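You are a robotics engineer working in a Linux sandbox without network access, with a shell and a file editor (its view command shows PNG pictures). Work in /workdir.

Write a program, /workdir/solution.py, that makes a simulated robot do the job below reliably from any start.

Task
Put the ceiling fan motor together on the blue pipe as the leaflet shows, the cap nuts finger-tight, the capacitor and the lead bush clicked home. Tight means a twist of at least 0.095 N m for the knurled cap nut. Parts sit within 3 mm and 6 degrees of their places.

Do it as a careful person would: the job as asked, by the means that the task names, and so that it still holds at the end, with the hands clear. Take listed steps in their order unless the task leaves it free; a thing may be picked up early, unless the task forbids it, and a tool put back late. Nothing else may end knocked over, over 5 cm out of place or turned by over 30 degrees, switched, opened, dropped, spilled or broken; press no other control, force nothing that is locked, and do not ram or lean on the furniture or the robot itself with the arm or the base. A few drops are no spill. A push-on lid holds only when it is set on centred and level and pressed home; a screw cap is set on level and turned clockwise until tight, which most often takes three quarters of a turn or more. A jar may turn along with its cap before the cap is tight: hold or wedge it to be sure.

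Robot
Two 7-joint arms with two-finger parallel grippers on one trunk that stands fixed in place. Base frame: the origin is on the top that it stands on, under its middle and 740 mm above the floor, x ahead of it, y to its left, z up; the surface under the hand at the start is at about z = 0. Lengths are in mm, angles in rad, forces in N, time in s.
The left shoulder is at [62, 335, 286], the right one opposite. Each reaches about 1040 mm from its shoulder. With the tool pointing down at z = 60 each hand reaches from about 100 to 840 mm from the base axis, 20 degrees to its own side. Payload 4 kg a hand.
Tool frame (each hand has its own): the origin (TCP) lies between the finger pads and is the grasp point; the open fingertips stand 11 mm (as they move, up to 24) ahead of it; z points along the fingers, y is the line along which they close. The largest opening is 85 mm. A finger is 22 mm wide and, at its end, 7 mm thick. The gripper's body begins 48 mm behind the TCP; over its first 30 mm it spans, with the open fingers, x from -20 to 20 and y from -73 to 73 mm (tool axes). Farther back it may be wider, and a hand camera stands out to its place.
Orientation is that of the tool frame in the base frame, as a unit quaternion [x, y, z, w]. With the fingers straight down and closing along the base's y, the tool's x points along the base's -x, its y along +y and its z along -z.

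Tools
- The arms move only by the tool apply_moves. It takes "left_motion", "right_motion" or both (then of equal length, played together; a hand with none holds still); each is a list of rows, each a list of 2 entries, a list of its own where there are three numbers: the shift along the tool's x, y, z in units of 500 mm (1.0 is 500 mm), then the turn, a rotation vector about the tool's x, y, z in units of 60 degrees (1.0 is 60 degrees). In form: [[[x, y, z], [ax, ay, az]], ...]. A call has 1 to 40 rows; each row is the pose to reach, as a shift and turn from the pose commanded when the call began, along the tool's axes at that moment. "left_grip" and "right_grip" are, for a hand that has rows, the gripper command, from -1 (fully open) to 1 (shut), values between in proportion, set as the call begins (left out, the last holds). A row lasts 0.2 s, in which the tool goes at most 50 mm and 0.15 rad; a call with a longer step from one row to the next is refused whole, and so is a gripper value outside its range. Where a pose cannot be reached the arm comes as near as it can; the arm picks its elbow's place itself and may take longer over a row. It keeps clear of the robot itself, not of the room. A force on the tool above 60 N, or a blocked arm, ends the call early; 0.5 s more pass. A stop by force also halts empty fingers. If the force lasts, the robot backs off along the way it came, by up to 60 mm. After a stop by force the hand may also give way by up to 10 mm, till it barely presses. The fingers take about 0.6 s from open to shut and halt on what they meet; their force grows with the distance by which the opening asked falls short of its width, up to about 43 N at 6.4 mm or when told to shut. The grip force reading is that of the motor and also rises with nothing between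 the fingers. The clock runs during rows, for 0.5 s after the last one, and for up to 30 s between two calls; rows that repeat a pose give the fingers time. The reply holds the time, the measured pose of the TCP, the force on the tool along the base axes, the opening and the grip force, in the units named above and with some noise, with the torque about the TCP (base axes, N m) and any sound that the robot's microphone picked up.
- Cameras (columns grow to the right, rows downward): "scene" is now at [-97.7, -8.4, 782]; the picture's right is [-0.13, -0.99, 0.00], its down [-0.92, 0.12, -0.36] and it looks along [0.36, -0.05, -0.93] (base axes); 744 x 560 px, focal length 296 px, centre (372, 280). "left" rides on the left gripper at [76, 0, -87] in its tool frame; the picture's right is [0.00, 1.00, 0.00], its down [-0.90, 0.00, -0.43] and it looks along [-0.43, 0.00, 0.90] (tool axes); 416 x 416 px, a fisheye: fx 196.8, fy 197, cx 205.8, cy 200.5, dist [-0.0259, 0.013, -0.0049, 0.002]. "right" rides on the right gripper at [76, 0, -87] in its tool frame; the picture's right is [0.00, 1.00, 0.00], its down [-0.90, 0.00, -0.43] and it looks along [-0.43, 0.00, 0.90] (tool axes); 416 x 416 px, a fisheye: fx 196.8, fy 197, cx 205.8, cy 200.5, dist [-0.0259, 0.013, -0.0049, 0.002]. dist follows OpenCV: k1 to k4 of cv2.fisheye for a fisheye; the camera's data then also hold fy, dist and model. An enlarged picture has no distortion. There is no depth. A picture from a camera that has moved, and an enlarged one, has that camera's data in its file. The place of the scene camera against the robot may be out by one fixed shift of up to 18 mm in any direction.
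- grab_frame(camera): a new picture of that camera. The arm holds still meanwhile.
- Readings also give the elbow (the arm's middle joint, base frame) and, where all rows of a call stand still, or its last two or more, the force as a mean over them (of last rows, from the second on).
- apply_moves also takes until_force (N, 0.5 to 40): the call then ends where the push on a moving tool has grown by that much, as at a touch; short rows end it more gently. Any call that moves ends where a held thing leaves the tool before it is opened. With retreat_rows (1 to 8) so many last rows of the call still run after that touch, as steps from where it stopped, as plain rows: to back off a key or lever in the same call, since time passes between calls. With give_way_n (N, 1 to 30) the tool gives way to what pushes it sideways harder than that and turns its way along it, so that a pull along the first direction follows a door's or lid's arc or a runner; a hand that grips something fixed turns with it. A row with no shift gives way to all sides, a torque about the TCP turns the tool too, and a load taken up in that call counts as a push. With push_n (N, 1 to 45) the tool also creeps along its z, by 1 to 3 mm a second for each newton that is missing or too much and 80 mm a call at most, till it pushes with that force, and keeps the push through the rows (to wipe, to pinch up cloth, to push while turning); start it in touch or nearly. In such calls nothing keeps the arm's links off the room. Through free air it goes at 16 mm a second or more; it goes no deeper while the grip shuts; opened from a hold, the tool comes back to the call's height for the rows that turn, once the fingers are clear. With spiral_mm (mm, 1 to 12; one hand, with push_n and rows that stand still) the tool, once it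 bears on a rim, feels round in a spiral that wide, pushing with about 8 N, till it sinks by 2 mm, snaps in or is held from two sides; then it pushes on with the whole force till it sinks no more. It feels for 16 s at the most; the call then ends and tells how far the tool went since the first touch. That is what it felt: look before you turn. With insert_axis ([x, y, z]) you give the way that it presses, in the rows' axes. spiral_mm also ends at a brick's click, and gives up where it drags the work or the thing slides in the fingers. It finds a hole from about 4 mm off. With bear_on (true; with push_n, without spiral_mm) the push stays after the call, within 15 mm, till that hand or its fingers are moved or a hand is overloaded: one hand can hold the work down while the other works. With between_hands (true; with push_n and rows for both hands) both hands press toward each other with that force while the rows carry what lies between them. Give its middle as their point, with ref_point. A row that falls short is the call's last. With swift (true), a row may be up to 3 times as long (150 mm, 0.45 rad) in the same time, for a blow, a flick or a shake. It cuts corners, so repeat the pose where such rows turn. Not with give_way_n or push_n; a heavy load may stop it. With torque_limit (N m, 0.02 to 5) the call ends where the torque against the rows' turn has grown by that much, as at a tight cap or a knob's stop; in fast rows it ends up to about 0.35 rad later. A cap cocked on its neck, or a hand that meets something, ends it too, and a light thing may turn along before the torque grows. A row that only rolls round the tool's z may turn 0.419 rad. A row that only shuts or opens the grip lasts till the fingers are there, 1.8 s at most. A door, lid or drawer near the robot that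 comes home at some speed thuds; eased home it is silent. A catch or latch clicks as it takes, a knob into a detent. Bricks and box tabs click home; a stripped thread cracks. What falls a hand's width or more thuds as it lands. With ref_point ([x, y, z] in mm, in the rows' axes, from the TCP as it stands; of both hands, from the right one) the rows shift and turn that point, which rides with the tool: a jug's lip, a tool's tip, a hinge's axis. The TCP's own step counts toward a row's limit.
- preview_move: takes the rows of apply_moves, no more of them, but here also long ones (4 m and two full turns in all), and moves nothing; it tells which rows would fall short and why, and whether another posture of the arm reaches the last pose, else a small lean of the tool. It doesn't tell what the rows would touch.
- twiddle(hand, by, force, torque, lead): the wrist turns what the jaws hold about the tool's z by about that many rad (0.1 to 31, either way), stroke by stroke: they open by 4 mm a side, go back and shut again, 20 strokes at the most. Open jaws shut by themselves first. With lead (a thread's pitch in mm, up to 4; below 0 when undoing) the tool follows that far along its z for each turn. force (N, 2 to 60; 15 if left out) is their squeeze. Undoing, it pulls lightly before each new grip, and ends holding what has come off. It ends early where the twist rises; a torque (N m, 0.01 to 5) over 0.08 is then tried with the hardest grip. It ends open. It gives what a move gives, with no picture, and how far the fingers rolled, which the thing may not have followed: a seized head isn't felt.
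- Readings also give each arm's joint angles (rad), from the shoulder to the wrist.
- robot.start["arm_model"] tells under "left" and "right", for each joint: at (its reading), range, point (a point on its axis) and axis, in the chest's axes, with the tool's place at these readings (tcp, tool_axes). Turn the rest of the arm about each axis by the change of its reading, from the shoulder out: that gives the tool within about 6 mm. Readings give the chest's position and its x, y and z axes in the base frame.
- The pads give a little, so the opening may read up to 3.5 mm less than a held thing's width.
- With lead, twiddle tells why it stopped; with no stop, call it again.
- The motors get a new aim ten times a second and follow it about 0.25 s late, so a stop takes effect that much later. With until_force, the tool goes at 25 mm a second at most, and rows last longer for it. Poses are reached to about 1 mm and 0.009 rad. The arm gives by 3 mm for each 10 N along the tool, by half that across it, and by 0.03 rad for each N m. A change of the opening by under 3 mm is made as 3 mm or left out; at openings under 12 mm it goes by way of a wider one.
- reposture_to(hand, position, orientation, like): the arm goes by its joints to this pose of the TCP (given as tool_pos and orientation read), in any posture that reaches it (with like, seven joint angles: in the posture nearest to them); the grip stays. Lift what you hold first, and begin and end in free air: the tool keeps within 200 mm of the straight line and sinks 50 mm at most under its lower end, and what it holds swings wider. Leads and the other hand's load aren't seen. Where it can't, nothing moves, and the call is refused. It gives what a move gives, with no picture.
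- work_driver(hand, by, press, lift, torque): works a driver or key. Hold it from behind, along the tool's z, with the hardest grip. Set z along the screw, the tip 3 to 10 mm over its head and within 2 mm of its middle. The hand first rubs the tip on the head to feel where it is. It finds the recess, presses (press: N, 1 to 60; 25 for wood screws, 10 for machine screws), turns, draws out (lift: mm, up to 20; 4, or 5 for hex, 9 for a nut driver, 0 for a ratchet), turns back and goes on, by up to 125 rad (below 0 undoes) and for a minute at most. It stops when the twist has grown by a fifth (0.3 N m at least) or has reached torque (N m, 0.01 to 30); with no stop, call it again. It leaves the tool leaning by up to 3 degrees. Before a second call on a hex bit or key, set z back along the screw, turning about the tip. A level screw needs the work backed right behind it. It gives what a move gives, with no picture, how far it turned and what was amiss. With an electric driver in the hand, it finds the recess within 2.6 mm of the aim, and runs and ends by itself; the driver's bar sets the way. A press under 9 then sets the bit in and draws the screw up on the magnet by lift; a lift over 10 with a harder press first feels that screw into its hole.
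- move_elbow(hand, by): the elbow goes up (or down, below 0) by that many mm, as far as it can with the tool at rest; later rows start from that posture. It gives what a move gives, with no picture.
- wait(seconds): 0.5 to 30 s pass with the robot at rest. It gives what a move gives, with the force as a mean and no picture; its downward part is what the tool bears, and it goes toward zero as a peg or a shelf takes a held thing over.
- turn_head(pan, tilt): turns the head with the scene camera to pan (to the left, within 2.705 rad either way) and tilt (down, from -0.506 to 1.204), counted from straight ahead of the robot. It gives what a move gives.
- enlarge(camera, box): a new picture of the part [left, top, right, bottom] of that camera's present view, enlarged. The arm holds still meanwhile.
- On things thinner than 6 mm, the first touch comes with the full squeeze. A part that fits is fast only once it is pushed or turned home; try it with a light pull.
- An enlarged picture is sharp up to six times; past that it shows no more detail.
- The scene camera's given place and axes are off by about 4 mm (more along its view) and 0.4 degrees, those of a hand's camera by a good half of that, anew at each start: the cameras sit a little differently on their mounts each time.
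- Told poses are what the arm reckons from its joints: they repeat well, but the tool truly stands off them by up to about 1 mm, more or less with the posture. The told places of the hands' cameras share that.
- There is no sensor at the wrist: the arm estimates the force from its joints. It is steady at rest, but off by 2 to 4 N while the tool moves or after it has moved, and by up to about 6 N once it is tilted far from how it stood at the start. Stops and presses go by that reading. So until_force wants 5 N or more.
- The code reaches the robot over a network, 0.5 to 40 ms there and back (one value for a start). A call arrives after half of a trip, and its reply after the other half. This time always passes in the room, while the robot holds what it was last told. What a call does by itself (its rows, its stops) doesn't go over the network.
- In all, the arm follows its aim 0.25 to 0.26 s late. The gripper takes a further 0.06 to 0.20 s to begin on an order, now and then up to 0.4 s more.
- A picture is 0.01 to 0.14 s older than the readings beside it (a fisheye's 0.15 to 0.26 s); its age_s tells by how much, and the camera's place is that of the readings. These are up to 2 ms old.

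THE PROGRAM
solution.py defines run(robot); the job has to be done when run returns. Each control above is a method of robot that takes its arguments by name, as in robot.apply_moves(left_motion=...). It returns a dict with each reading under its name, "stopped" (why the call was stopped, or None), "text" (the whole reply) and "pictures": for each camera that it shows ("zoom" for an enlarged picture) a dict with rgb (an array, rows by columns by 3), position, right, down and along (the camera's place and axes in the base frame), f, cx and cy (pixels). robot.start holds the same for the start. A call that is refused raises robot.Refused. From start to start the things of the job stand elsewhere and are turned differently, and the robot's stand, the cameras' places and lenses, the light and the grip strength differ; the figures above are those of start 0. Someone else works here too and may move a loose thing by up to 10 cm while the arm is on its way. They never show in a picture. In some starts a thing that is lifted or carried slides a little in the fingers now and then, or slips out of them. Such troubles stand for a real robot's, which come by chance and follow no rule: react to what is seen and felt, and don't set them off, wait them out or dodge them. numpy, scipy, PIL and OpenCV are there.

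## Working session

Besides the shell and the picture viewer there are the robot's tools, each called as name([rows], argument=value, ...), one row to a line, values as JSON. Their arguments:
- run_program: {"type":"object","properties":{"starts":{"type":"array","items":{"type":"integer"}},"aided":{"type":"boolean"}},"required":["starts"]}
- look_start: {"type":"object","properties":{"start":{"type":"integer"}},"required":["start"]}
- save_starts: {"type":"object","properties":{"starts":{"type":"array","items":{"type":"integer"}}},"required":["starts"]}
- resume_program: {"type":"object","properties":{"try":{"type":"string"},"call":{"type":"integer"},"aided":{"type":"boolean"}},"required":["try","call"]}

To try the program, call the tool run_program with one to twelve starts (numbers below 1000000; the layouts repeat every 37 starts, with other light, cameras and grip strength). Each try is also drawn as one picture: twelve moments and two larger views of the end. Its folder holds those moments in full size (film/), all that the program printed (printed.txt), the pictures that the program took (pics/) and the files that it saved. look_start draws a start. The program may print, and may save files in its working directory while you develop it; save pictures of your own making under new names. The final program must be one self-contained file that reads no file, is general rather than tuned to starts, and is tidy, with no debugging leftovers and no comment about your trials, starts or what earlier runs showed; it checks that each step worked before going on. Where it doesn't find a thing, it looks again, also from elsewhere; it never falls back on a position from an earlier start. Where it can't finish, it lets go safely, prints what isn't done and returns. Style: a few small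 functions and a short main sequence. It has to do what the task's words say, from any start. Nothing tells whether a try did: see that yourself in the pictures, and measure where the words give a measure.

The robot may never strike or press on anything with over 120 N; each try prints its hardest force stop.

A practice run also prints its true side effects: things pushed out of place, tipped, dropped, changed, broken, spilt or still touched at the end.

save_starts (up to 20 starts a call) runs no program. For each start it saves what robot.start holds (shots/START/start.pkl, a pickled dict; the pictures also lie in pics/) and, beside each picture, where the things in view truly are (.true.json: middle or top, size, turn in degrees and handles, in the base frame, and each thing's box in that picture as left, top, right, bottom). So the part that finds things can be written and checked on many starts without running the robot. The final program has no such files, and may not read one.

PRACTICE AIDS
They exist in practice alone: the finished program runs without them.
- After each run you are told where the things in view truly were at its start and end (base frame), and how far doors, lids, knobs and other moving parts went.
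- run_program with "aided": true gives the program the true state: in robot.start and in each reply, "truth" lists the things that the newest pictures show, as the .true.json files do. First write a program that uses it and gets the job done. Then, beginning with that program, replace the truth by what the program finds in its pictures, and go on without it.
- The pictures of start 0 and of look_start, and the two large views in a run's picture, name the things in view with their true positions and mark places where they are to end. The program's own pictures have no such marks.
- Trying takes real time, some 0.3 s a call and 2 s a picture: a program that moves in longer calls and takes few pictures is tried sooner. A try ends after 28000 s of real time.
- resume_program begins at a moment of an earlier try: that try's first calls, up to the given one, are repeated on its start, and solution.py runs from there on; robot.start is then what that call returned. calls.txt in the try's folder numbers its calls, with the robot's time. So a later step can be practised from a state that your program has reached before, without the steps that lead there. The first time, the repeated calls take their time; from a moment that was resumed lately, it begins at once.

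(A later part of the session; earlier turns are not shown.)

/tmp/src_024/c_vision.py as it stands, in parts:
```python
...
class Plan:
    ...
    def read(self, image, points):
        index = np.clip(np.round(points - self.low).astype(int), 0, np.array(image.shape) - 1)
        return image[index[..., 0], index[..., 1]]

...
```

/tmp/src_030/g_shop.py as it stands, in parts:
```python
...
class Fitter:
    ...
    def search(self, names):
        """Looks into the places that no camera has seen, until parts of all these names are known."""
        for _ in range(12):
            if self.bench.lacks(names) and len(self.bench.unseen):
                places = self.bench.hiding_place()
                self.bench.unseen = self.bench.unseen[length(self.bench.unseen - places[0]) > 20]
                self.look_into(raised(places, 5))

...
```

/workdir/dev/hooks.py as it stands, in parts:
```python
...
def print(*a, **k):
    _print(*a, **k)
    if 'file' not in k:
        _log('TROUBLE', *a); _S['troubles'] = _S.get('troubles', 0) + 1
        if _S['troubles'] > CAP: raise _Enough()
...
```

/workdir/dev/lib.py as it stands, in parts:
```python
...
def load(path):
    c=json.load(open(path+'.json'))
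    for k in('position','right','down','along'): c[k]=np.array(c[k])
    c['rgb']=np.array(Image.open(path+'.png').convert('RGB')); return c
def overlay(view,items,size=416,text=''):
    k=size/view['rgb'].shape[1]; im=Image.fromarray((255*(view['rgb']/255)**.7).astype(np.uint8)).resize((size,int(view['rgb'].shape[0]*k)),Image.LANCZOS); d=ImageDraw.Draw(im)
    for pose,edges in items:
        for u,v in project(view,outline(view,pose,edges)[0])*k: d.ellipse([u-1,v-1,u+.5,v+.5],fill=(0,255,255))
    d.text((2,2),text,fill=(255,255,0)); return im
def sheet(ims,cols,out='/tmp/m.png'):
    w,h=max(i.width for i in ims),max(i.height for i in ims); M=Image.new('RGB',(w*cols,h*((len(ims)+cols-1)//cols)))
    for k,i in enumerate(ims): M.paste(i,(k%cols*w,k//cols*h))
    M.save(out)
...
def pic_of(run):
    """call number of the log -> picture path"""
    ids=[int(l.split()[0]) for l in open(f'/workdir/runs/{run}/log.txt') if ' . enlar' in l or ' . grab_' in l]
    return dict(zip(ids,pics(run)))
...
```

```bash
cd /workdir; for s in 74 84 89; do echo == $s; n=$(grep -n "did not click" runs/030_start$s/log.txt | head -1 | cut -d: -f1); sed -n "$((n-22)),$((n+6))p" runs/030_start$s/log.txt | cut -c1-230; done
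```

```text
== 74
 825   2162     . apply l  [352.1 171.2 238.4] F [-1.   0.8 -0.9] gap 26.5 gf 37.4  
 825   2162 put left capacitor [  1.   -0.3   0.  334.1]
 826   2164     . repos l  [341.7  -9.2 238.1] F [-1.4  3.3 -1.8] gap 26.5 gf 37.4  
 827   2165     . apply l  [341.7  -9.7 237.1] F [-1.   2.3 -1. ] gap 26.5 gf 38.0  
 828   2165     . enlar {'camera': 'left'} 
 828   2165   fit measure q 0.93 x 0.29 0.45 0.07 0.004 -0.001 0.000 [341.2 -10.0 188.2 | tilt 0.3 yaw 14.5] TRUTH ng capacitor [341.0, -10.0, 212.0] foot 188.0 tilt 0 yaw 43.0
 829   2165     . enlar {'camera': 'left'} 
 829   2165   fit misplacement q 0.50 x 0.67 0.28 0.02 0.000 0.000 -0.015 [335.1 -5.0 111.0 | tilt 0.0 yaw -91.4] TRUTH pacitor clip [335.0, -24.0, 119.0] foot 109.0 tilt 3 yaw -91.0
 829   2165   fit misplacement q 0.44 x -2.24 0.27 0.02 0.000 0.000 -0.018 [335.2 -5.0 111.0 | tilt 0.0 yaw -91.5] TRUTH pacitor clip [335.0, -24.0, 119.0] foot 109.0 tilt 3 yaw -91.0
 829   2165   fit misplacement q 0.48 x -0.81 -2.28 0.00 0.000 0.000 -0.016 [335.1 -5.0 111.0 | tilt 0.0 yaw -91.4] TRUTH pacitor clip [335.0, -24.0, 119.0] foot 109.0 tilt 3 yaw -91.0
 829   2165   fit misplacement q 0.52 x 2.10 -2.27 0.01 0.000 0.000 -0.013 [335.0 -5.0 111.0 | tilt 0.0 yaw -91.2] TRUTH pacitor clip [335.0, -24.0, 119.0] foot 109.0 tilt 3 yaw -91.0
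 829   2165   fit misplacement q 0.47 x 3.53 0.29 0.03 0.000 0.000 -0.011 [335.0 -5.0 111.0 | tilt 0.0 yaw -91.1] TRUTH pacitor clip [335.0, -24.0, 119.0] foot 109.0 tilt 3 yaw -91.0
 829   2165   fit misplacement q 0.48 x 2.14 2.84 0.04 0.000 0.000 -0.014 [335.1 -5.0 111.0 | tilt 0.0 yaw -91.3] TRUTH pacitor clip [335.0, -24.0, 119.0] foot 109.0 tilt 3 yaw -91.0
 829   2165   fit misplacement q 0.45 x -0.77 2.81 0.04 0.000 0.000 -0.017 [335.2 -5.1 111.0 | tilt 0.0 yaw -91.5] TRUTH pacitor clip [335.0, -24.0, 119.0] foot 109.0 tilt 3 yaw -91.0
 830   2167     . apply l  [334.4 -36.6 236.6] F [-2.8  1.6 -0.7] gap 26.5 gf 37.4  
 831   2168     . apply l  [333.9 -36.7 216.5] F [ 0.2  1.6 -0.6] gap 26.5 gf 37.7  
 832   2174     . apply l {'until_force': 7.0} [334.4 -36.5 169. ] F [-1.5  2.5 -0.3] gap 26.5 gf 37.5 stopped in row 26 (left hand): the force on the tool changed by as much as was asked; the commanded pose now lies on the row's 
 833   2176     . apply l {'until_force': 12} [334.9 -36.5 167.5] F [-2.7  2.4  1.8] gap 26.5 gf 38.0 stopped in row 12 (left hand): the force on the tool changed by as much as was asked; the commanded pose now lies on the row's l
 834   2180     . apply l {'until_force': 20} [335.1 -36.4 167.3] F [-0.4  3.   2.5] gap 26.5 gf 38.0 stopped in row 14 (left hand): the force on the tool changed by as much as was asked; the commanded pose now lies on the row's l
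 835   2184     . apply l {'until_force': 30} [336.  -37.3 165.5] F [-2.1  7.6 27.4] gap 26.5 gf 37.7  
 836   2185     . apply l  [335.1 -37.  224. ] F [-0.6  1.5 -0.5] gap 26.5 gf 37.7  
 837   2186     . apply l  [335.3 -36.9 238.7] F [-0.7  1.3 -1.1] gap 26.5 gf 37.9  
 837   2186 TROUBLE capacitor: it did not click
 838   2188     . wait  
 838   2188 put left capacitor [  0.5  -0.9   0.  334.1]
 839   2191     . repos l  [320.1 -12.1 238.6] F [-1.2  1.4 -0.2] gap 26.5 gf 37.6  
 840   2192     . apply l  [320.3 -12.1 237.3] F [-1.   1.6  0.4] gap 26.5 gf 37.6  
 841   2192     . enlar {'camera': 'left'} 
 841   2192   fit measure q 1.00 x 0.02 0.33 0.01 0.003 0.000 -0.000 [320.0 -12.6 188.5 | tilt 0.4 yaw 59.9] TRUTH ng capacitor [320.0, -13.0, 213.0] foot 188.0 tilt 0 yaw 89.0
== 84
 655   1766     . apply r  [452.5 -50.9 239.8] F [-0.2  1.4 -1.3] gap 26.4 gf 30.2  
 655   1766 put right capacitor [  1.    0.3   0.  385.8]
 656   1768     . repos r  [393.3  35.2 239.6] F [ 0.6  1.  -2. ] gap 26.4 gf 30.1  
 657   1769     . apply r  [392.8  34.6 237.2] F [ 0.   1.2 -1.5] gap 26.4 gf 29.5  
 658   1769     . enlar {'camera': 'right'} 
 658   1769   fit measure q 1.00 x 0.06 -0.10 0.00 -0.001 -0.000 -0.000 [392.5 35.1 187.7 | tilt 0.1 yaw -15.0] TRUTH ng capacitor [393.0, 35.0, 212.0] foot 188.0 tilt 0 yaw -43.0
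 659   1769     . enlar {'camera': 'right'} 
 659   1769   fit misplacement q 0.45 x -0.24 -0.03 0.03 0.000 0.000 0.010 [385.6 94.3 111.0 | tilt 0.0 yaw -89.5] TRUTH pacitor clip [386.0, 75.0, 119.0] foot 111.0 tilt 1 yaw -90.0
 659   1769   fit misplacement q 0.45 x -1.92 -0.54 0.02 0.000 0.000 -0.035 [386.9 93.8 111.0 | tilt 0.0 yaw -92.1] TRUTH pacitor clip [386.0, 75.0, 119.0] foot 111.0 tilt 1 yaw -90.0
 659   1769   fit misplacement q 0.45 x -1.74 -2.62 0.03 0.000 0.000 0.010 [385.6 94.4 111.0 | tilt 0.0 yaw -89.5] TRUTH pacitor clip [386.0, 75.0, 119.0] foot 111.0 tilt 1 yaw -90.0
 659   1769   fit misplacement q 0.45 x 1.25 -2.62 0.03 0.000 0.000 0.010 [385.6 94.4 111.0 | tilt 0.0 yaw -89.5] TRUTH pacitor clip [386.0, 75.0, 119.0] foot 111.0 tilt 1 yaw -90.0
 659   1769   fit misplacement q 0.45 x 2.75 -0.03 0.03 0.000 0.000 0.011 [385.6 94.3 111.0 | tilt 0.0 yaw -89.5] TRUTH pacitor clip [386.0, 75.0, 119.0] foot 111.0 tilt 1 yaw -90.0
 659   1769   fit misplacement q 0.45 x 1.25 2.55 0.03 0.000 0.000 0.010 [385.6 94.3 111.0 | tilt 0.0 yaw -89.5] TRUTH pacitor clip [386.0, 75.0, 119.0] foot 111.0 tilt 1 yaw -90.0
 659   1769   fit misplacement q 0.45 x -1.74 2.56 0.02 0.000 0.000 0.010 [385.6 94.3 111.0 | tilt 0.0 yaw -89.5] TRUTH pacitor clip [386.0, 75.0, 119.0] foot 111.0 tilt 1 yaw -90.0
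 660   1771     . apply r  [386.3  62.3 237.6] F [-0.2  1.9 -1. ] gap 26.4 gf 29.4  
 661   1772     . apply r  [386.3  62.5 217. ] F [-0.9  1.5 -0.7] gap 26.4 gf 29.8  
 662   1778     . apply r {'until_force': 7.0} [386.6  61.8 172.1] F [0.8 0.3 0. ] gap 26.4 gf 30.4 stopped in row 26 (right hand): the force on the tool changed by as much as was asked; the commanded pose now lies on the row's li
 663   1780     . apply r {'until_force': 12} [386.3  61.7 170.9] F [0.6 0.1 0.3] gap 26.4 gf 30.0 stopped in row 9 (right hand): the force on the tool changed by as much as was asked; the commanded pose now lies on the row's line
 664   1783     . apply r {'until_force': 20} [386.3  62.1 170.2] F [-0.8  0.3  0.5] gap 26.4 gf 29.9 stopped in row 15 (right hand): the force on the tool changed by as much as was asked; the commanded pose now lies on the row's 
 665   1787     . apply r {'until_force': 30} [387.3  61.7 169.2] F [-3.4 -5.2 24.7] gap 26.4 gf 29.8  
 666   1789     . apply r  [386.2  62.2 223.8] F [-1.   2.8 -2. ] gap 26.4 gf 29.6  
 667   1790     . apply r  [386.6  62.6 239.9] F [-0.5  1.2 -1.1] gap 26.4 gf 30.0  
 667   1790 TROUBLE capacitor: it did not click
 668   1791     . wait  
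 668   1791 put right capacitor [  0.5   0.9   0.  385.8]
 669   1794     . repos r  [370.8  37.7 239.5] F [-0.7  1.3 -0.7] gap 26.4 gf 30.0  
 670   1795     . apply r  [372.   37.4 237. ] F [-0.4  1.4 -0.5] gap 26.4 gf 29.8  
 671   1795     . enlar {'camera': 'right'} 
 671   1795   fit measure q 0.68 x 2.03 -0.11 0.31 -0.001 -0.011 0.000 [373.0 39.2 187.2 | tilt 0.7 yaw -60.0] TRUTH ng capacitor [372.0, 38.0, 209.0] foot 185.0 tilt 1 yaw -87.0
== 89
 605   1718     . repos r  [325.9 -14.5 240.3] F [-0.7  1.3  0.6] gap 26.3 gf 30.4  
 606   1719     . apply r  [325.7 -13.2 238.1] F [-0.5  0.5  1. ] gap 26.3 gf 30.9  
 607   1719     . enlar {'camera': 'right'} 
 607   1719   fit measure q 0.12 x -0.46 0.07 -0.08 0.001 0.004 -0.000 [325.6 -14.0 188.0 | tilt 0.1 yaw 133.8] TRUTH ng capacitor [326.0, -14.0, 212.0] foot 188.0 tilt 0 yaw -138.0
 607   1719   fit measure q 0.37 x -0.75 -0.80 -1.03 -0.003 0.013 0.000 [324.9 -13.8 188.9 | tilt 0.7 yaw 133.8] TRUTH ng capacitor [326.0, -14.0, 212.0] foot 188.0 tilt 0 yaw -138.0
 607   1719   fit measure q 0.08 x -0.78 -0.02 -0.10 -0.000 0.007 0.000 [325.5 -14.2 185.0 | tilt 0.3 yaw 133.8] TRUTH ng capacitor [326.0, -14.0, 212.0] foot 188.0 tilt 0 yaw -138.0
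 607   1719   fit measure q 0.03 x 0.10 -0.00 0.02 -0.000 -0.000 0.000 [325.7 -13.6 181.9 | tilt 0.1 yaw 133.8] TRUTH ng capacitor [326.0, -14.0, 212.0] foot 188.0 tilt 0 yaw -138.0
 607   1719   fit measure q 0.12 x 0.34 -0.02 0.04 -0.000 -0.001 -0.000 [325.7 -13.4 178.9 | tilt 0.2 yaw 133.8] TRUTH ng capacitor [326.0, -14.0, 212.0] foot 188.0 tilt 0 yaw -138.0
 607   1719   fit measure q 0.12 x -0.25 0.00 -0.03 0.000 0.001 0.000 [325.6 -13.9 175.9 | tilt 0.1 yaw 133.8] TRUTH ng capacitor [326.0, -14.0, 212.0] foot 188.0 tilt 0 yaw -138.0
 607   1719   fit measure q 0.20 x 0.07 0.01 0.01 0.000 0.001 0.000 [325.7 -13.6 172.9 | tilt 0.1 yaw 133.8] TRUTH ng capacitor [326.0, -14.0, 212.0] foot 188.0 tilt 0 yaw -138.0
 607   1719   fit measure q 0.10 x -0.36 -0.01 -0.04 -0.000 0.001 0.000 [325.5 -14.0 169.9 | tilt 0.1 yaw 133.8] TRUTH ng capacitor [326.0, -14.0, 212.0] foot 188.0 tilt 0 yaw -138.0
 607   1719   fit measure q 0.08 x 0.43 -0.01 0.05 0.000 -0.000 -0.000 [325.8 -13.3 166.9 | tilt 0.1 yaw 133.8] TRUTH ng capacitor [326.0, -14.0, 212.0] foot 188.0 tilt 0 yaw -138.0
 608   1719     . enlar {'camera': 'right'} 
 608   1719   fit misplacement q 0.58 x -0.58 0.30 0.06 0.000 0.000 0.031 [333.9 44.8 111.1 | tilt 0.0 yaw -89.4] TRUTH pacitor clip [334.0, 26.0, 119.0] foot 109.0 tilt 3 yaw -89.0
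 609   1720     . apply r  [335.1  14.4 237.3] F [-1.1  0.6  0.1] gap 26.3 gf 30.5  
 610   1722     . apply r  [335.6  14.5 215.8] F [-0.8  0.8  0.1] gap 26.3 gf 31.0  
 611   1727     . apply r {'until_force': 7.0} [336.1  13.9 169.6] F [-1.2  0.9  1.9] gap 26.3 gf 30.8 stopped in row 26 (right hand): the force on the tool changed by as much as was asked; the commanded pose now lies on the row's
 612   1730     . apply r {'until_force': 12} [336.3  13.8 169.5] F [-0.5  2.2  1.4] gap 26.3 gf 30.7 stopped in row 8 (right hand): the force on the tool changed by as much as was asked; the commanded pose now lies on the row's l
 613   1733     . apply r {'until_force': 20} [336.  14. 169.] F [-0.3  1.4  1.3] gap 26.3 gf 31.3 stopped in row 14 (right hand): the force on the tool changed by as much as was asked; the commanded pose now lies on the row's lin
 614   1737     . apply r {'until_force': 30} [337.6  13.7 167.3] F [-2.9 -5.  28.5] gap 26.3 gf 30.8  
 615   1738     . apply r  [335.8  13.8 224.5] F [-0.3  0.4 -1.5] gap 26.3 gf 30.9  
 616   1739     . apply r  [335.5  13.5 238.3] F [-0.6  0.3 -0.8] gap 26.3 gf 31.1  
 616   1739 TROUBLE capacitor: it did not click
 617   1740     . wait  
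 617   1740 put right capacitor [  1.    0.    0.  333.9]
 618   1748     . repos r  [319.9  36.3 238.7] F [-1.  -0.1  0.2] gap 26.3 gf 30.2  
 619   1749     . apply r  [320.   36.5 237.3] F [-0.9  0.6 -0.1] gap 26.3 gf 30.7  
 620   1749     . enlar {'camera': 'right'} 
 620   1749   fit measure q 1.00 x 1.05 0.16 0.14 0.001 -0.017 -0.000 [320.3 37.5 188.0 | tilt 0.8 yaw -1.1] TRUTH ng capacitor [319.0, 38.0, 212.0] foot 187.0 tilt 2 yaw 87.0
```

```bash
cd /workdir; cat > /tmp/c1.py <<'E'
import re,glob
for f in sorted(glob.glob('/workdir/runs/02[2-9]*/log.txt')+glob.glob('/workdir/runs/03*/log.txt')):
    L=open(f).read().split('\n')
    for i,l in enumerate(L):
        if re.search(r' put (left|right) capacitor',l):
            out=[]
            for m in L[i+1:i+40]:
                if 'confirm' in m or 'TROUBLE' in m: out.append(m.split(None,2)[2][:40]); break
                if 'until_force' in m or 'spiral' in m:
                    z=re.findall(r'\[([^\]]*)\]',m); out.append('%s z%s F%s%s'%(re.findall(r"(?:until_force|spiral_mm)': ([\d.]+)",m)[0]+'s'*('spiral' in m),z[0].split()[2],z[1].split()[2],' SNAP'*('snap' in m)))
                if 'fit measure' in m: out.append('hold q'+m.split('q ')[1][:4]+' '+' '.join(m.split(' x ')[1].split()[:3]))
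            print(f.split('/')[3],' | '.join(out))
E
python3 /tmp/c1.py | cut -c1-260
```

```text
022_start11 hold q0.88 0.17 -0.45 0.05 | 7.0 z169.4 F1. | 12 z168.4 F1.7 | 20 z164.4 F3. SNAP | confirm right capacitor 
022_start14 hold q1.00 -0.10 -0.12 -0.01 | 7.0 z175. F-0.8 | hold q1.00 0.03 0.26 0.02 | 4s z168. F0.4 | 7.0 z167.7 F4.2 | 12 z164.2 F1.1 SNAP | confirm right capacitor 
022_start18 hold q0.22 0.06 -0.07 0.01 | hold q1.00 0.40 -0.78 -0.34 | hold q0.23 -0.81 -0.02 -0.11 | hold q0.25 -0.90 -0.01 -0.11 | hold q0.13 1.14 0.04 0.17 | hold q0.23 1.01 0.03 0.13 | hold q0.25 0.65 0.01 0.11 | hold q0.18 0.68 -0.03 0.08 | hold q0.22 -0.
022_start19 hold q1.00 -0.33 -0.26 -0.06 | 7.0 z168.7 F2.8 | 12 z164.3 F2.2 | 20 z162.5 F2.9 SNAP | confirm left capacitor 
022_start3 hold q1.00 0.48 -0.07 0.08 | 7.0 z169.5 F2.7 | 12 z164.6 F3.5 SNAP | confirm right capacitor 
022_start42 hold q0.83 0.20 0.43 0.03 | 7.0 z169. F1.3 | 12 z167.8 F3.8 | 20 z163.5 F21.3 SNAP | confirm right capacitor 
022_start45 hold q0.70 -0.16 0.46 -0.03 | 7.0 z168.8 F5.8 | 12 z167.1 F3.1 | 20 z166.9 F3.1 | 30 z159.2 F17.7 SNAP | confirm left capacitor 
023_start11 hold q1.00 -0.11 -0.26 -0.01 | 7.0 z170.3 F2.2 | 12 z167.8 F3.9 | 20 z164.3 F5. SNAP | confirm right capacitor 
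023_start18 hold q1.00 0.42 -0.31 0.07 | 7.0 z168.9 F7.4 | 12 z164. F3.6 SNAP | confirm left capacitor 
024_start20 hold q0.65 0.52 -0.27 0.12 | 7.0 z169.2 F1.2 | 12 z167.3 F0.9 | 20 z164.4 F1.7 SNAP | confirm right capacitor 
024_start21 hold q1.00 -0.03 0.18 -0.02 | 7.0 z171.6 F2.1 | 12 z168.5 F3.2 | 20 z164.5 F3.9 SNAP | confirm right capacitor 
024_start23 hold q1.00 0.06 -0.29 0.01 | 7.0 z168.4 F6.6 | 12 z163.9 F3.7 SNAP | confirm left capacitor 
024_start24 hold q1.00 -0.32 -0.14 -0.07 | 7.0 z169.9 F5.6 | 12 z165.1 F2.1 SNAP | confirm right capacitor 
024_start25 hold q1.00 0.71 0.36 0.11 | 7.0 z168.2 F6.5 | 12 z164.1 F4.2 SNAP | confirm right capacitor 
024_start27 hold q1.00 0.00 0.07 0.01 | 7.0 z169.5 F1.8 | 12 z167.9 F1.2 | 20 z164.7 F3.1 SNAP | confirm right capacitor 
024_start31 hold q1.00 0.42 0.00 0.11 | 7.0 z168.9 F5. | 12 z163.7 F4. SNAP | confirm left capacitor 
028_start37 hold q0.62 0.18 0.12 0.02 | 7.0 z168.2 F4.7 | 12 z163.8 F2.6 SNAP | confirm left capacitor 
028_start44 hold q1.00 -0.29 -0.35 -0.01 | 7.0 z169. F5.9 | 12 z164.2 F2.6 SNAP | confirm left capacitor 
028_start49 hold q0.32 0.28 -0.02 0.04 | hold q0.87 0.33 1.05 0.66 | hold q0.25 -0.58 -0.01 -0.09 | hold q0.13 -0.74 -0.01 -0.11 | hold q0.25 -0.33 0.05 -0.05 | hold q0.15 0.60 -0.03 0.07 | hold q0.28 -0.15 0.03 -0.01 | hold q0.22 0.27 -0.02 0.03 | hold q0.20 
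028_start65 hold q1.00 -0.80 0.16 -0.13 | 7.0 z169.3 F6. | 12 z164.5 F1.1 SNAP | confirm right capacitor 
028_start66 hold q0.75 -0.45 0.12 -0.11 | 7.0 z168.5 F6.3 | 12 z163.4 F3.1 SNAP | confirm right capacitor 
028_start67 hold q1.00 0.07 0.31 0.03 | 7.0 z170.7 F-1.4 | 12 z168.4 F-0.1 | 20 z163.5 F17.7 SNAP | confirm right capacitor 
030_start100 hold q0.47 -0.27 -0.41 -0.03 | hold q0.98 -0.19 -0.69 -0.20 | hold q0.03 -0.37 0.05 -0.06 | hold q0.12 0.45 -0.01 0.07 | hold q0.03 0.09 0.00 0.01 | hold q0.10 -0.10 0.04 -0.03 | hold q0.10 0.25 0.01 0.03 | hold q0.10 -0.03 -0.01 -0.00 | hold q0.0
030_start74 hold q0.93 0.29 0.45 0.07 | 7.0 z169. F-0.3 | 12 z167.5 F1.8 | 20 z167.3 F2.5 | 30 z165.5 F27.4 | TROUBLE capacitor: it did not click
030_start74 hold q1.00 0.02 0.33 0.01 | 7.0 z165.6 F0.1 | 12 z162.9 F1.6 | 20 z162.7 F1.6 | 30 z160.7 F23.9 | confirm left capacitor  
030_start76 hold q0.70 -0.12 0.48 0.01 | 7.0 z169.4 F2.4 | 12 z164.5 F0.1 SNAP | confirm left capacitor  
030_start79 hold q1.00 0.26 0.24 0.06 | 7.0 z168.8 F2.1 | 12 z164.6 F0.9 SNAP | confirm left capacitor  
030_start80 hold q0.03 0.02 -0.00 -0.00 | hold q0.60 -0.03 -0.54 4.11 | hold q0.15 0.20 0.03 0.02 | hold q0.13 -0.84 -0.01 -0.12 | hold q0.10 -0.40 -0.01 -0.05 | hold q0.07 -0.18 -0.01 -0.02 | hold q0.08 0.23 0.00 0.03 | hold q0.12 0.03 0.01 0.00 | hold q0.08 
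030_start83 hold q0.25 1.15 0.04 0.17 | hold q1.00 0.13 -0.76 2.58 | hold q0.17 -0.12 -0.03 -0.02 | hold q0.23 -0.88 -0.03 -0.12 | hold q0.03 -0.11 0.01 -0.01 | hold q0.07 0.88 0.02 0.11 | hold q0.08 -0.40 -0.03 -0.04 | hold q0.08 0.46 -0.01 0.06 | hold q0.10 
030_start84 hold q1.00 0.06 -0.10 0.00 | 7.0 z172.1 F0. | 12 z170.9 F0.3 | 20 z170.2 F0.5 | 30 z169.2 F24.7 | TROUBLE capacitor: it did not click
030_start84 hold q0.68 2.03 -0.11 0.31 | hold q0.73 0.63 -0.27 1.97 | hold q0.73 0.12 -0.22 -0.08 | hold q0.23 -1.08 -0.08 -0.13 | hold q0.02 -0.02 0.01 0.00 | hold q0.02 0.08 -0.00 0.01 | hold q0.08 0.39 -0.02 0.04 | hold q0.07 0.31 -0.01 0.03 | hold q0.17 0.
030_start87 hold q0.15 -0.00 -0.03 0.00 | hold q1.00 0.40 -0.79 -0.45 | hold q0.12 -0.54 0.02 -0.08 | hold q0.07 -0.92 -0.03 -0.13 | hold q0.05 -0.14 -0.01 -0.02 | hold q0.08 -0.28 -0.01 -0.03 | hold q0.10 -0.05 -0.03 -0.01 | hold q0.10 -0.00 -0.00 -0.00 | hol
030_start89 hold q0.12 -0.46 0.07 -0.08 | hold q0.37 -0.75 -0.80 -1.03 | hold q0.08 -0.78 -0.02 -0.10 | hold q0.03 0.10 -0.00 0.02 | hold q0.12 0.34 -0.02 0.04 | hold q0.12 -0.25 0.00 -0.03 | hold q0.20 0.07 0.01 0.01 | hold q0.10 -0.36 -0.01 -0.04 | hold q0.0
030_start89 hold q1.00 1.05 0.16 0.14 | 7.0 z166. F4.4 | 12 z162.9 F2.5 | 20 z162.5 F2.1 | 30 z158.8 F23.3 SNAP | confirm right capacitor  
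030_start90 hold q1.00 0.25 -0.11 0.05 | 7.0 z169.6 F0.2 | 12 z168.5 F0.5 | 20 z164.8 F1.9 SNAP | confirm right capacitor  
030_start96 hold q1.00 -0.37 0.39 -0.03 | 7.0 z168.3 F0.6 | 12 z163.8 F2.1 SNAP | confirm left capacitor  
```

```bash
cd /workdir; for s in 74 84 89; do echo == $s; n=$(grep -n "did not click" runs/030_start$s/log.txt | head -1 | cut -d: -f1); sed -n "$((n+6)),$((n+46))p" runs/030_start$s/log.txt | grep -v "fit measure q 0.[0-2]" | awk '/fit misplacement/{c++; if(c>2) next} {print}' | cut -c1-210; done
```

```text
== 74
 841   2192   fit measure q 1.00 x 0.02 0.33 0.01 0.003 0.000 -0.000 [320.0 -12.6 188.5 | tilt 0.4 yaw 59.9] TRUTH ng capacitor [320.0, -13.0, 213.0] foot 188.0 tilt 0 yaw 89.0
 842   2192     . enlar {'camera': 'left'} 
 842   2192   fit misplacement q 0.11 x 1.07 -1.13 -0.01 0.000 0.000 0.001 [335.5 -6.4 111.0 | tilt 0.0 yaw -90.4] TRUTH aled bearing [336.0, -4.0, 96.0] foot 90.0 tilt 0 yaw 145.0
 842   2192   fit misplacement q 0.12 x -0.96 -0.74 -0.00 0.000 0.000 -0.000 [336.5 -6.0 111.0 | tilt 0.0 yaw -90.5] TRUTH aled bearing [336.0, -4.0, 96.0] foot 90.0 tilt 0 yaw 145.0
 843   2193     . apply l  [334.  -36.8 236.2] F [0.5 2.9 0.6] gap 26.5 gf 37.7  
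 844   2194     . apply l  [334.4 -37.2 215.7] F [-1.8  0.8  0. ] gap 26.5 gf 38.0  
 845   2200     . apply l {'until_force': 7.0} [334.  -36.8 165.6] F [-1.4  0.5  0.1] gap 26.5 gf 37.7  
 846   2203     . apply l {'until_force': 12} [334.  -37.8 162.9] F [-0.6  1.1  1.6] gap 26.5 gf 38.1 stopped in row 10 (left hand): the force on the tool changed by as much as was asked; the commanded pose now
 847   2206     . apply l {'until_force': 20} [334.8 -37.5 162.7] F [-0.2  1.3  1.6] gap 26.5 gf 37.7 stopped in row 13 (left hand): the force on the tool changed by as much as was asked; the commanded pose now
 848   2210     . apply l {'until_force': 30} [336.4 -42.1 160.7] F [-0.3 -0.2 23.9] gap 26.5 gf 37.7  
 849   2210     . apply l {'left_grip': 1.0} [336.4 -42.3 160.5] F [ 0.  -0.4 23.6] gap 26.5 gf 37.9  
 850   2211     . apply l  [334.4 -43.2 160.2] F [-0.6 -2.5 22. ] gap 26.5 gf 37.9  
 851   2212     . apply l {'left_grip': 1.0} [334.4 -43.2 160.2] F [-0.6 -2.4 22.3] gap 26.5 gf 37.9  
 852   2213     . apply l  [334.  -43.3 160.1] F [ 1.5 -3.3 20.8] gap 26.5 gf 37.9  
 853   2215     . apply l {'left_grip': 0.08} [333.9 -44.6 161.9] F [-2.2  1.2  0.6] gap 39.1 gf 0.0  
 854   2216     . apply l  [331.5 -38.4 196.4] F [-0.5  0.4 -0.5] gap 39.1 gf 0.1  
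 855   2217     . apply l  [333.8 -44.2 211.8] F [-0.8  1.3  0.2] gap 39.1 gf 0.1  
 855   2217 confirm left capacitor  
 856   2217     . enlar {'camera': 'left'} 
 856   2217   fit is_seated q 0.27 x 2.20 0.73 -0.04 0.000 0.000 -0.000 [337.0 -43.5 114.0 | tilt 0.0 yaw 59.5] TRUTH ng capacitor [332.0, -42.0, 127.0] foot 99.0 tilt 28 yaw 73.0
 856   2217   fit is_seated q 0.30 x 0.48 0.40 0.47 0.000 0.000 -0.000 [337.2 -43.9 114.5 | tilt 0.0 yaw 59.5] TRUTH ng capacitor [332.0, -42.0, 127.0] foot 99.0 tilt 28 yaw 73.0
 856   2217   fit is_seated q 0.32 x 1.80 -0.26 -1.36 0.000 0.000 0.000 [336.6 -42.5 112.6 | tilt 0.0 yaw 59.5] TRUTH ng capacitor [332.0, -42.0, 127.0] foot 99.0 tilt 28 yaw 73.0
 856   2217   seated capacitor True 11.6 TRUE [332.0, -42.0, 127.0] foot 99.0 tilt 28 DISAGREES
 856   2217 handle bush
 856   2217 look_into [ 444.6 -211.4   17. ] right
 857   2221     . repos l  [329.4 329.8 340. ] F [ 0.4  0.2 -0.9] gap 39.1 gf 0.0  
 858   2224     . repos l  [550.2 330.1 620.5] F [ 1.1  2.8 -4.6] gap 39.1 gf 0.0  
 859   2228     . repos r  [ 330.3 -330.   339.9] F [ 0.9  0.7 -1.6] gap 32.4 gf 0.1  
 860   2230     . repos r  [ 415.8 -228.1  214.8] F [-0.5 -0.3 -1.3] gap 32.4 gf 0.0  
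 861   2231     . apply r {'right_grip': -1.0} [ 415.8 -228.3  215. ] F [-0.6 -0.6 -1.3] gap 85.1 gf 0.0  
 862   2231     . enlar {'camera': 'right'} 
 862   2231 update rest 372,-202 100; bush 444,-212 99; rail 169,141 99
 862   2231 sight right bush [444.0 -211.7 0.0 | tilt 0.0 yaw 0.0] tool [444.0 -211.7 27.1 | tilt 0.0 yaw 30.0]
 863   2233     . apply r  [ 443.7 -212.2  217.2] F [ 0.1  1.2 -1.6] gap 85.1 gf 0.0  
 864   2233     . previ  
 865   2234     . apply r {'right_grip': 0.25} [ 443.7 -211.7  216.9] F [-0.1  1.  -1.7] gap 31.5 gf 0.1  
== 84
 671   1795   fit measure q 0.68 x 2.03 -0.11 0.31 -0.001 -0.011 0.000 [373.0 39.2 187.2 | tilt 0.7 yaw -60.0] TRUTH ng capacitor [372.0, 38.0, 209.0] foot 185.0 tilt 1 yaw -87.0
 671   1795   fit measure q 0.73 x 0.63 -0.27 1.97 -0.001 -0.022 -0.000 [372.0 37.8 185.5 | tilt 1.3 yaw -60.0] TRUTH ng capacitor [372.0, 38.0, 209.0] foot 185.0 tilt 1 yaw -87.0
 671   1795   fit measure q 0.73 x 0.12 -0.22 -0.08 -0.002 -0.008 -0.000 [372.0 37.7 184.6 | tilt 0.5 yaw -60.0] TRUTH ng capacitor [372.0, 38.0, 209.0] foot 185.0 tilt 1 yaw -87.0
 672   1795     . enlar {'camera': 'right'} 
 672   1795   fit misplacement q 0.09 x -0.62 0.24 0.00 0.000 0.000 -0.010 [385.2 94.6 111.0 | tilt 0.0 yaw -90.6] TRUTH aled bearing [386.0, 95.0, 96.0] foot 90.0 tilt 0 yaw 69.0
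 672   1795   fit misplacement q 0.11 x 0.52 0.55 -0.00 0.000 0.000 -0.016 [389.4 94.9 111.0 | tilt 0.0 yaw -91.0] TRUTH aled bearing [386.0, 95.0, 96.0] foot 90.0 tilt 0 yaw 69.0
 673   1797     . apply r  [385.2  62.1 240. ] F [-0.9  1.4 -2.1] gap 26.4 gf 29.6  
 674   1798     . apply r  [385.2  61.  218.3] F [ 1.3  0.3 -1.1] gap 26.4 gf 30.1  
 675   1804     . apply r {'until_force': 7.0} [385.5  61.7 167.7] F [ 0.3  1.7 -1.4] gap 26.4 gf 29.9  
 676   1806     . apply r {'until_force': 12} [385.6  61.2 166.4] F [ 0.7  1.6 -0.8] gap 26.4 gf 29.5 stopped in row 10 (right hand): the force on the tool changed by as much as was asked; the commanded pose no
 677   1809     . apply r {'until_force': 20} [385.4  62.1 166.7] F [ 0.5  1.1 -0.8] gap 26.4 gf 29.4 stopped in row 13 (right hand): the force on the tool changed by as much as was asked; the commanded pose no
 678   1813     . apply r {'until_force': 30} [386.6  62.8 166.2] F [-3.5 -3.8 25.1] gap 26.4 gf 29.9  
 679   1814     . apply r {'right_grip': 1.0} [386.6  62.8 166.2] F [-3.5 -3.7 25. ] gap 26.4 gf 29.3  
 680   1815     . apply r  [386.2  63.  165.9] F [-1.  -3.2 24.2] gap 26.4 gf 29.8  
 681   1815     . apply r {'right_grip': 1.0} [386.2  62.9 165.8] F [-0.9 -3.3 24.2] gap 26.4 gf 30.1  
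 682   1816     . apply r  [385.7  63.2 165.6] F [-0.7 -3.  23.6] gap 26.4 gf 29.9  
 683   1817     . apply r {'right_grip': 1.0} [385.6  63.2 165.6] F [-0.8 -3.  23.8] gap 26.4 gf 29.9  
 684   1818     . apply r  [384.8  63.3 165.3] F [ 0.4 -2.6 23.2] gap 26.4 gf 29.7  
 685   1819     . apply r {'right_grip': 0.08} [384.6  63.2 165.2] F [ 0.5  1.7 -0.7] gap 39.2 gf 0.0  
 686   1820     . apply r  [382.3  62.9 200.4] F [-0.8  1.9 -0.9] gap 39.2 gf 0.0  
 687   1821     . apply r  [384.9  63.4 214.8] F [-0.7  0.9 -1.3] gap 39.2 gf 0.1  
 687   1821 confirm right capacitor  
 688   1821     . enlar {'camera': 'right'} 
 688   1821   fit is_seated q 0.10 x 0.91 -0.84 0.04 0.000 0.000 0.000 [387.3 64.3 114.0 | tilt 0.0 yaw -60.1] TRUTH pacitor clip [389.0, 66.0, 115.0] foot 92.0 tilt 30 yaw -113.0
 688   1821   fit is_seated q 0.22 x 1.34 0.73 -1.25 0.000 0.000 -0.000 [389.7 65.9 112.7 | tilt 0.0 yaw -60.1] TRUTH pacitor clip [389.0, 66.0, 115.0] foot 92.0 tilt 30 yaw -113.0
 688   1821   fit is_seated q 0.08 x -0.09 0.22 -0.06 0.000 0.000 -0.000 [386.3 67.3 113.9 | tilt 0.0 yaw -60.1] TRUTH pacitor clip [389.0, 66.0, 115.0] foot 92.0 tilt 30 yaw -113.0
 688   1821   fit is_seated q 0.03 x 0.35 -0.93 0.42 0.000 0.000 0.000 [384.7 64.2 114.4 | tilt 0.0 yaw -60.1] TRUTH pacitor clip [389.0, 66.0, 115.0] foot 92.0 tilt 30 yaw -113.0
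 688   1821   fit is_seated q 0.10 x 0.24 0.28 -0.34 0.000 0.000 -0.000 [386.6 63.4 113.7 | tilt 0.0 yaw -60.1] TRUTH pacitor clip [389.0, 66.0, 115.0] foot 92.0 tilt 30 yaw -113.0
 688   1821   seated capacitor False 20.8 TRUE [374.0, 50.0, 131.0] foot 103.0 tilt 28 
 689   1828     . repos r  [432.2  65.2 215.5] F [-1.6  2.1 -1.5] gap 39.2 gf 0.2  
== 89
 620   1749   fit measure q 1.00 x 1.05 0.16 0.14 0.001 -0.017 -0.000 [320.3 37.5 188.0 | tilt 0.8 yaw -1.1] TRUTH ng capacitor [319.0, 38.0, 212.0] foot 187.0 tilt 2 yaw 87.0
 621   1749     . enlar {'camera': 'right'} 
 621   1749   fit misplacement q 0.09 x 0.42 -1.49 -0.01 0.000 0.000 -0.002 [334.9 43.0 111.0 | tilt 0.0 yaw -91.3] TRUTH aled bearing [334.0, 46.0, 96.0] foot 90.0 tilt 0 yaw 28.0
 621   1749   fit misplacement q 0.11 x -0.76 -0.61 -0.00 0.000 0.000 0.003 [336.7 43.9 111.0 | tilt 0.0 yaw -91.0] TRUTH aled bearing [334.0, 46.0, 96.0] foot 90.0 tilt 0 yaw 28.0
 622   1751     . apply r  [333.7  12.4 237.1] F [-1.1  1.2  0.6] gap 26.3 gf 30.7  
 623   1752     . apply r  [333.   12.8 216.9] F [-1.1  1.   1.2] gap 26.3 gf 31.1  
 624   1758     . apply r {'until_force': 7.0} [333.6  12.6 166. ] F [-0.3  0.3  4.4] gap 26.3 gf 30.4  
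 625   1760     . apply r {'until_force': 12} [334.1  12.1 162.9] F [-1.2 -0.6  2.5] gap 26.3 gf 30.1 stopped in row 10 (right hand): the force on the tool changed by as much as was asked; the commanded pose no
 626   1763     . apply r {'until_force': 20} [333.8  12.3 162.5] F [-1.7  0.   2.1] gap 26.3 gf 30.6 stopped in row 12 (right hand): the force on the tool changed by as much as was asked; the commanded pose no
 627   1767     . apply r {'until_force': 30} [335.5  12.7 158.8] F [-2.  -3.7 23.3] gap 26.3 gf 30.8  HEARD snap
 628   1768     . apply r {'right_grip': 1.0} [335.6  12.8 158.8] F [-1.8 -3.4 23.3] gap 26.3 gf 30.9  
 629   1768     . apply r  [335.1  13.  158.8] F [ 0.5 -3.5 23. ] gap 26.3 gf 30.0  
 630   1769     . apply r {'right_grip': 1.0} [335.1  13.1 158.8] F [ 0.6 -3.3 23. ] gap 26.3 gf 30.6  
 631   1770     . apply r  [333.3  13.4 158.8] F [ 1.8 -2.6 22.3] gap 26.3 gf 31.0  
 632   1771     . apply r {'right_grip': 1.0} [333.2  13.5 158.8] F [ 1.6 -2.5 22.4] gap 26.3 gf 31.1  
 633   1772     . apply r  [333.   13.6 158.7] F [ 2.1 -2.5 22.4] gap 26.3 gf 30.9  
 634   1773     . apply r {'right_grip': 0.08} [332.8  13.5 158.9] F [-1.4  0.9  0.9] gap 39.2 gf 0.0  
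 635   1774     . apply r  [328.6  12.9 196.8] F [-1.7  0.  -0.6] gap 39.2 gf 0.2  
 636   1775     . apply r  [333.3  13.2 209. ] F [-2.2  0.9  0.5] gap 39.2 gf 0.1  
 636   1775 confirm right capacitor  
 637   1775     . enlar {'camera': 'right'} 
 637   1775   fit is_seated q 0.05 x 0.97 -0.03 -0.44 0.000 0.000 0.000 [335.3 14.3 113.6 | tilt 0.0 yaw -1.2] TRUTH aled bearing [334.0, 46.0, 96.0] foot 90.0 tilt 0 yaw 28.0
 637   1775   fit is_seated q 0.13 x -0.31 0.16 0.27 0.000 0.000 0.000 [336.1 14.5 114.3 | tilt 0.0 yaw -1.2] TRUTH aled bearing [334.0, 46.0, 96.0] foot 90.0 tilt 0 yaw 28.0
 637   1775   fit is_seated q 0.08 x 1.01 -0.17 -0.41 0.000 0.000 -0.000 [335.4 16.2 113.6 | tilt 0.0 yaw -1.2] TRUTH aled bearing [334.0, 46.0, 96.0] foot 90.0 tilt 0 yaw 28.0
 637   1775   fit is_seated q 0.07 x -0.25 -0.21 0.03 0.000 0.000 -0.000 [332.1 14.1 114.0 | tilt 0.0 yaw -1.2] TRUTH aled bearing [334.0, 46.0, 96.0] foot 90.0 tilt 0 yaw 28.0
 637   1775   fit is_seated q 0.05 x 0.58 0.25 0.21 0.000 0.000 -0.000 [335.0 12.6 114.2 | tilt 0.0 yaw -1.2] TRUTH aled bearing [334.0, 46.0, 96.0] foot 90.0 tilt 0 yaw 28.0
 637   1775   seated capacitor False 47.0 TRUE [330.0, -28.0, 118.0] foot 91.0 tilt 14 
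 638   1783     . repos r  [311.7 -25.8 214.5] F [-1.1  1.1  1.7] gap 39.2 gf 0.0  
 639   1784     . apply r {'right_grip': -1.0} [311.7 -25.8 214.6] F [-1.   1.1  1.7] gap 85.1 gf 0.1  
 640   1784     . enlar {'camera': 'right'} 
 640   1784   fit is_seated q 0.10 x 0.04 0.35 -0.37 0.000 0.000 0.000 [334.4 14.7 113.6 | tilt 0.0 yaw -1.2] TRUTH aled bearing [334.0, 46.0, 96.0] foot 90.0 tilt 0 yaw 28.0
 640   1784   fit is_seated q 0.08 x 0.14 0.22 0.02 0.000 0.000 -0.000 [336.5 14.5 114.0 | tilt 0.0 yaw -1.2] TRUTH aled bearing [334.0, 46.0, 96.0] foot 90.0 tilt 0 yaw 28.0
 640   1784   fit is_seated q 0.08 x -0.33 -0.55 0.80 0.000 0.000 -0.000 [334.0 15.8 114.8 | tilt 0.0 yaw -1.2] TRUTH aled bearing [334.0, 46.0, 96.0] foot 90.0 tilt 0 yaw 28.0
 640   1784   fit is_seated q 0.10 x -0.13 -0.06 0.01 0.000 0.000 0.000 [332.2 14.3 114.0 | tilt 0.0 yaw -1.2] TRUTH aled bearing [334.0, 46.0, 96.0] foot 90.0 tilt 0 yaw 28.0
 640   1784   fit is_seated q 0.05 x -0.24 0.15 -0.07 0.000 0.000 0.000 [334.1 12.5 113.9 | tilt 0.0 yaw -1.2] TRUTH aled bearing [334.0, 46.0, 96.0] foot 90.0 tilt 0 yaw 28.0
 640   1784   seated capacitor False 47.0 TRUE [330.0, -28.0, 118.0] foot 91.0 tilt 14 
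```

```bash
cd /workdir; cat > /tmp/m2.py <<'E'
exec(open('/workdir/dev/lib.py').read())
ims=[]
for run,ids in ('030_start74',(829,842)),('030_start84',(659,672)),('030_start89',(608,621)),('030_start96',()):
    F=pickle.load(open(f'/workdir/runs/{run}/fits.pkl','rb'))
    if not ids: ids=[f['after'][0][0]['id'] for f in F if f['who']=='misplacement' and f['step']=='capacitor'][:1]
    for i in ids:
        f=[f for f in F if f['after'][0][0]['id']==i][0]
        print(run,i,f['who'],f['q'])
E
python3 /tmp/m2.py; cat /tmp/F.py; cat /tmp/v.py; grep -n "def " dev/lib.py
```

```text
030_start74 829 misplacement 0.5
030_start74 842 misplacement 0.10555555555555556
030_start84 659 misplacement 0.45
030_start84 672 misplacement 0.09444444444444444
030_start89 608 misplacement 0.5777777777777777
030_start89 621 misplacement 0.08888888888888889
030_start96 696 misplacement 0.45555555555555555
exec(open('/workdir/dev/lib.py').read())
run,a,b=sys.argv[1],int(sys.argv[2]),int(sys.argv[3]); seen=set()
F=pickle.load(open(f'/workdir/runs/{run}/fits.pkl','rb')); best={}
for f in F:
    for v,_,_ in f['after']:
        if a<=v['id']<=b and f['q']>=best.get(v['id'],{'q':-1})['q']: best[v['id']]=f
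print(show_fits(run,lambda f,i: i in best and f['q']==best[i]['q'] and not (i in seen or seen.add(i)),cols=int(sys.argv[4]) if len(sys.argv)>4 else 5,size=int(sys.argv[5]) if len(sys.argv)>5 else 330))
exec(open('/workdir/dev/lib.py').read())
run=sys.argv[1]; P=pic_of(run); ims=[overlay(load(P[int(i)]),[],int(sys.argv[2]),i) for i in sys.argv[4:]]; sheet(ims,int(sys.argv[3]))
6:def load(path):
10:def overlay(view,items,size=416,text=''):
15:def sheet(ims,cols,out='/tmp/m.png'):
21:def pics(run): return [f[:-4] for f in sorted(glob.glob(f'/workdir/runs/{run}/pics/*.png'),key=lambda f:int(os.path.basename(f).split('_')[0])) if not os.path.basename(f).startswith('000')]
22:def pic_of(run):
26:def ortho(views,low,high,level=10,k=1,gain=1.3):
31:def show_fits(run,pick,cols=4,size=380,out='/tmp/m.png',which='after'):
```

```bash
cd /workdir; cat > /tmp/m2.py <<'E'
exec(open('/workdir/dev/lib.py').read())
ims=[]
for run,ids in ('030_start74',(828,829,841,842)),('030_start84',(658,659,671,672)),('030_start89',(607,608,620,621)):
    F=pickle.load(open(f'/workdir/runs/{run}/fits.pkl','rb')); P=pic_of(run)
    for i in ids:
        f=max((f for f in F if f['after'][0][0]['id']==i),key=lambda f:f['q']); v,p,e=f['after'][0]
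        ims.append(overlay(dict(v,rgb=load(P[i])['rgb']),[(p,e)] if f['q']>.3 else [],400,f'{run[4:]} {i}'))
sheet(ims,4)
E
sed -n 10,14p dev/lib.py; python3 /tmp/m2.py
```

```text
def overlay(view,items,size=416,text=''):
    k=size/view['rgb'].shape[1]; im=Image.fromarray((255*(view['rgb']/255)**.7).astype(np.uint8)).resize((size,int(view['rgb'].shape[0]*k)),Image.LANCZOS); d=ImageDraw.Draw(im)
    for pose,edges in items:
        for u,v in project(view,outline(view,pose,edges)[0])*k: d.ellipse([u-1,v-1,u+.5,v+.5],fill=(0,255,255))
    d.text((2,2),text,fill=(255,255,0)); return im
```

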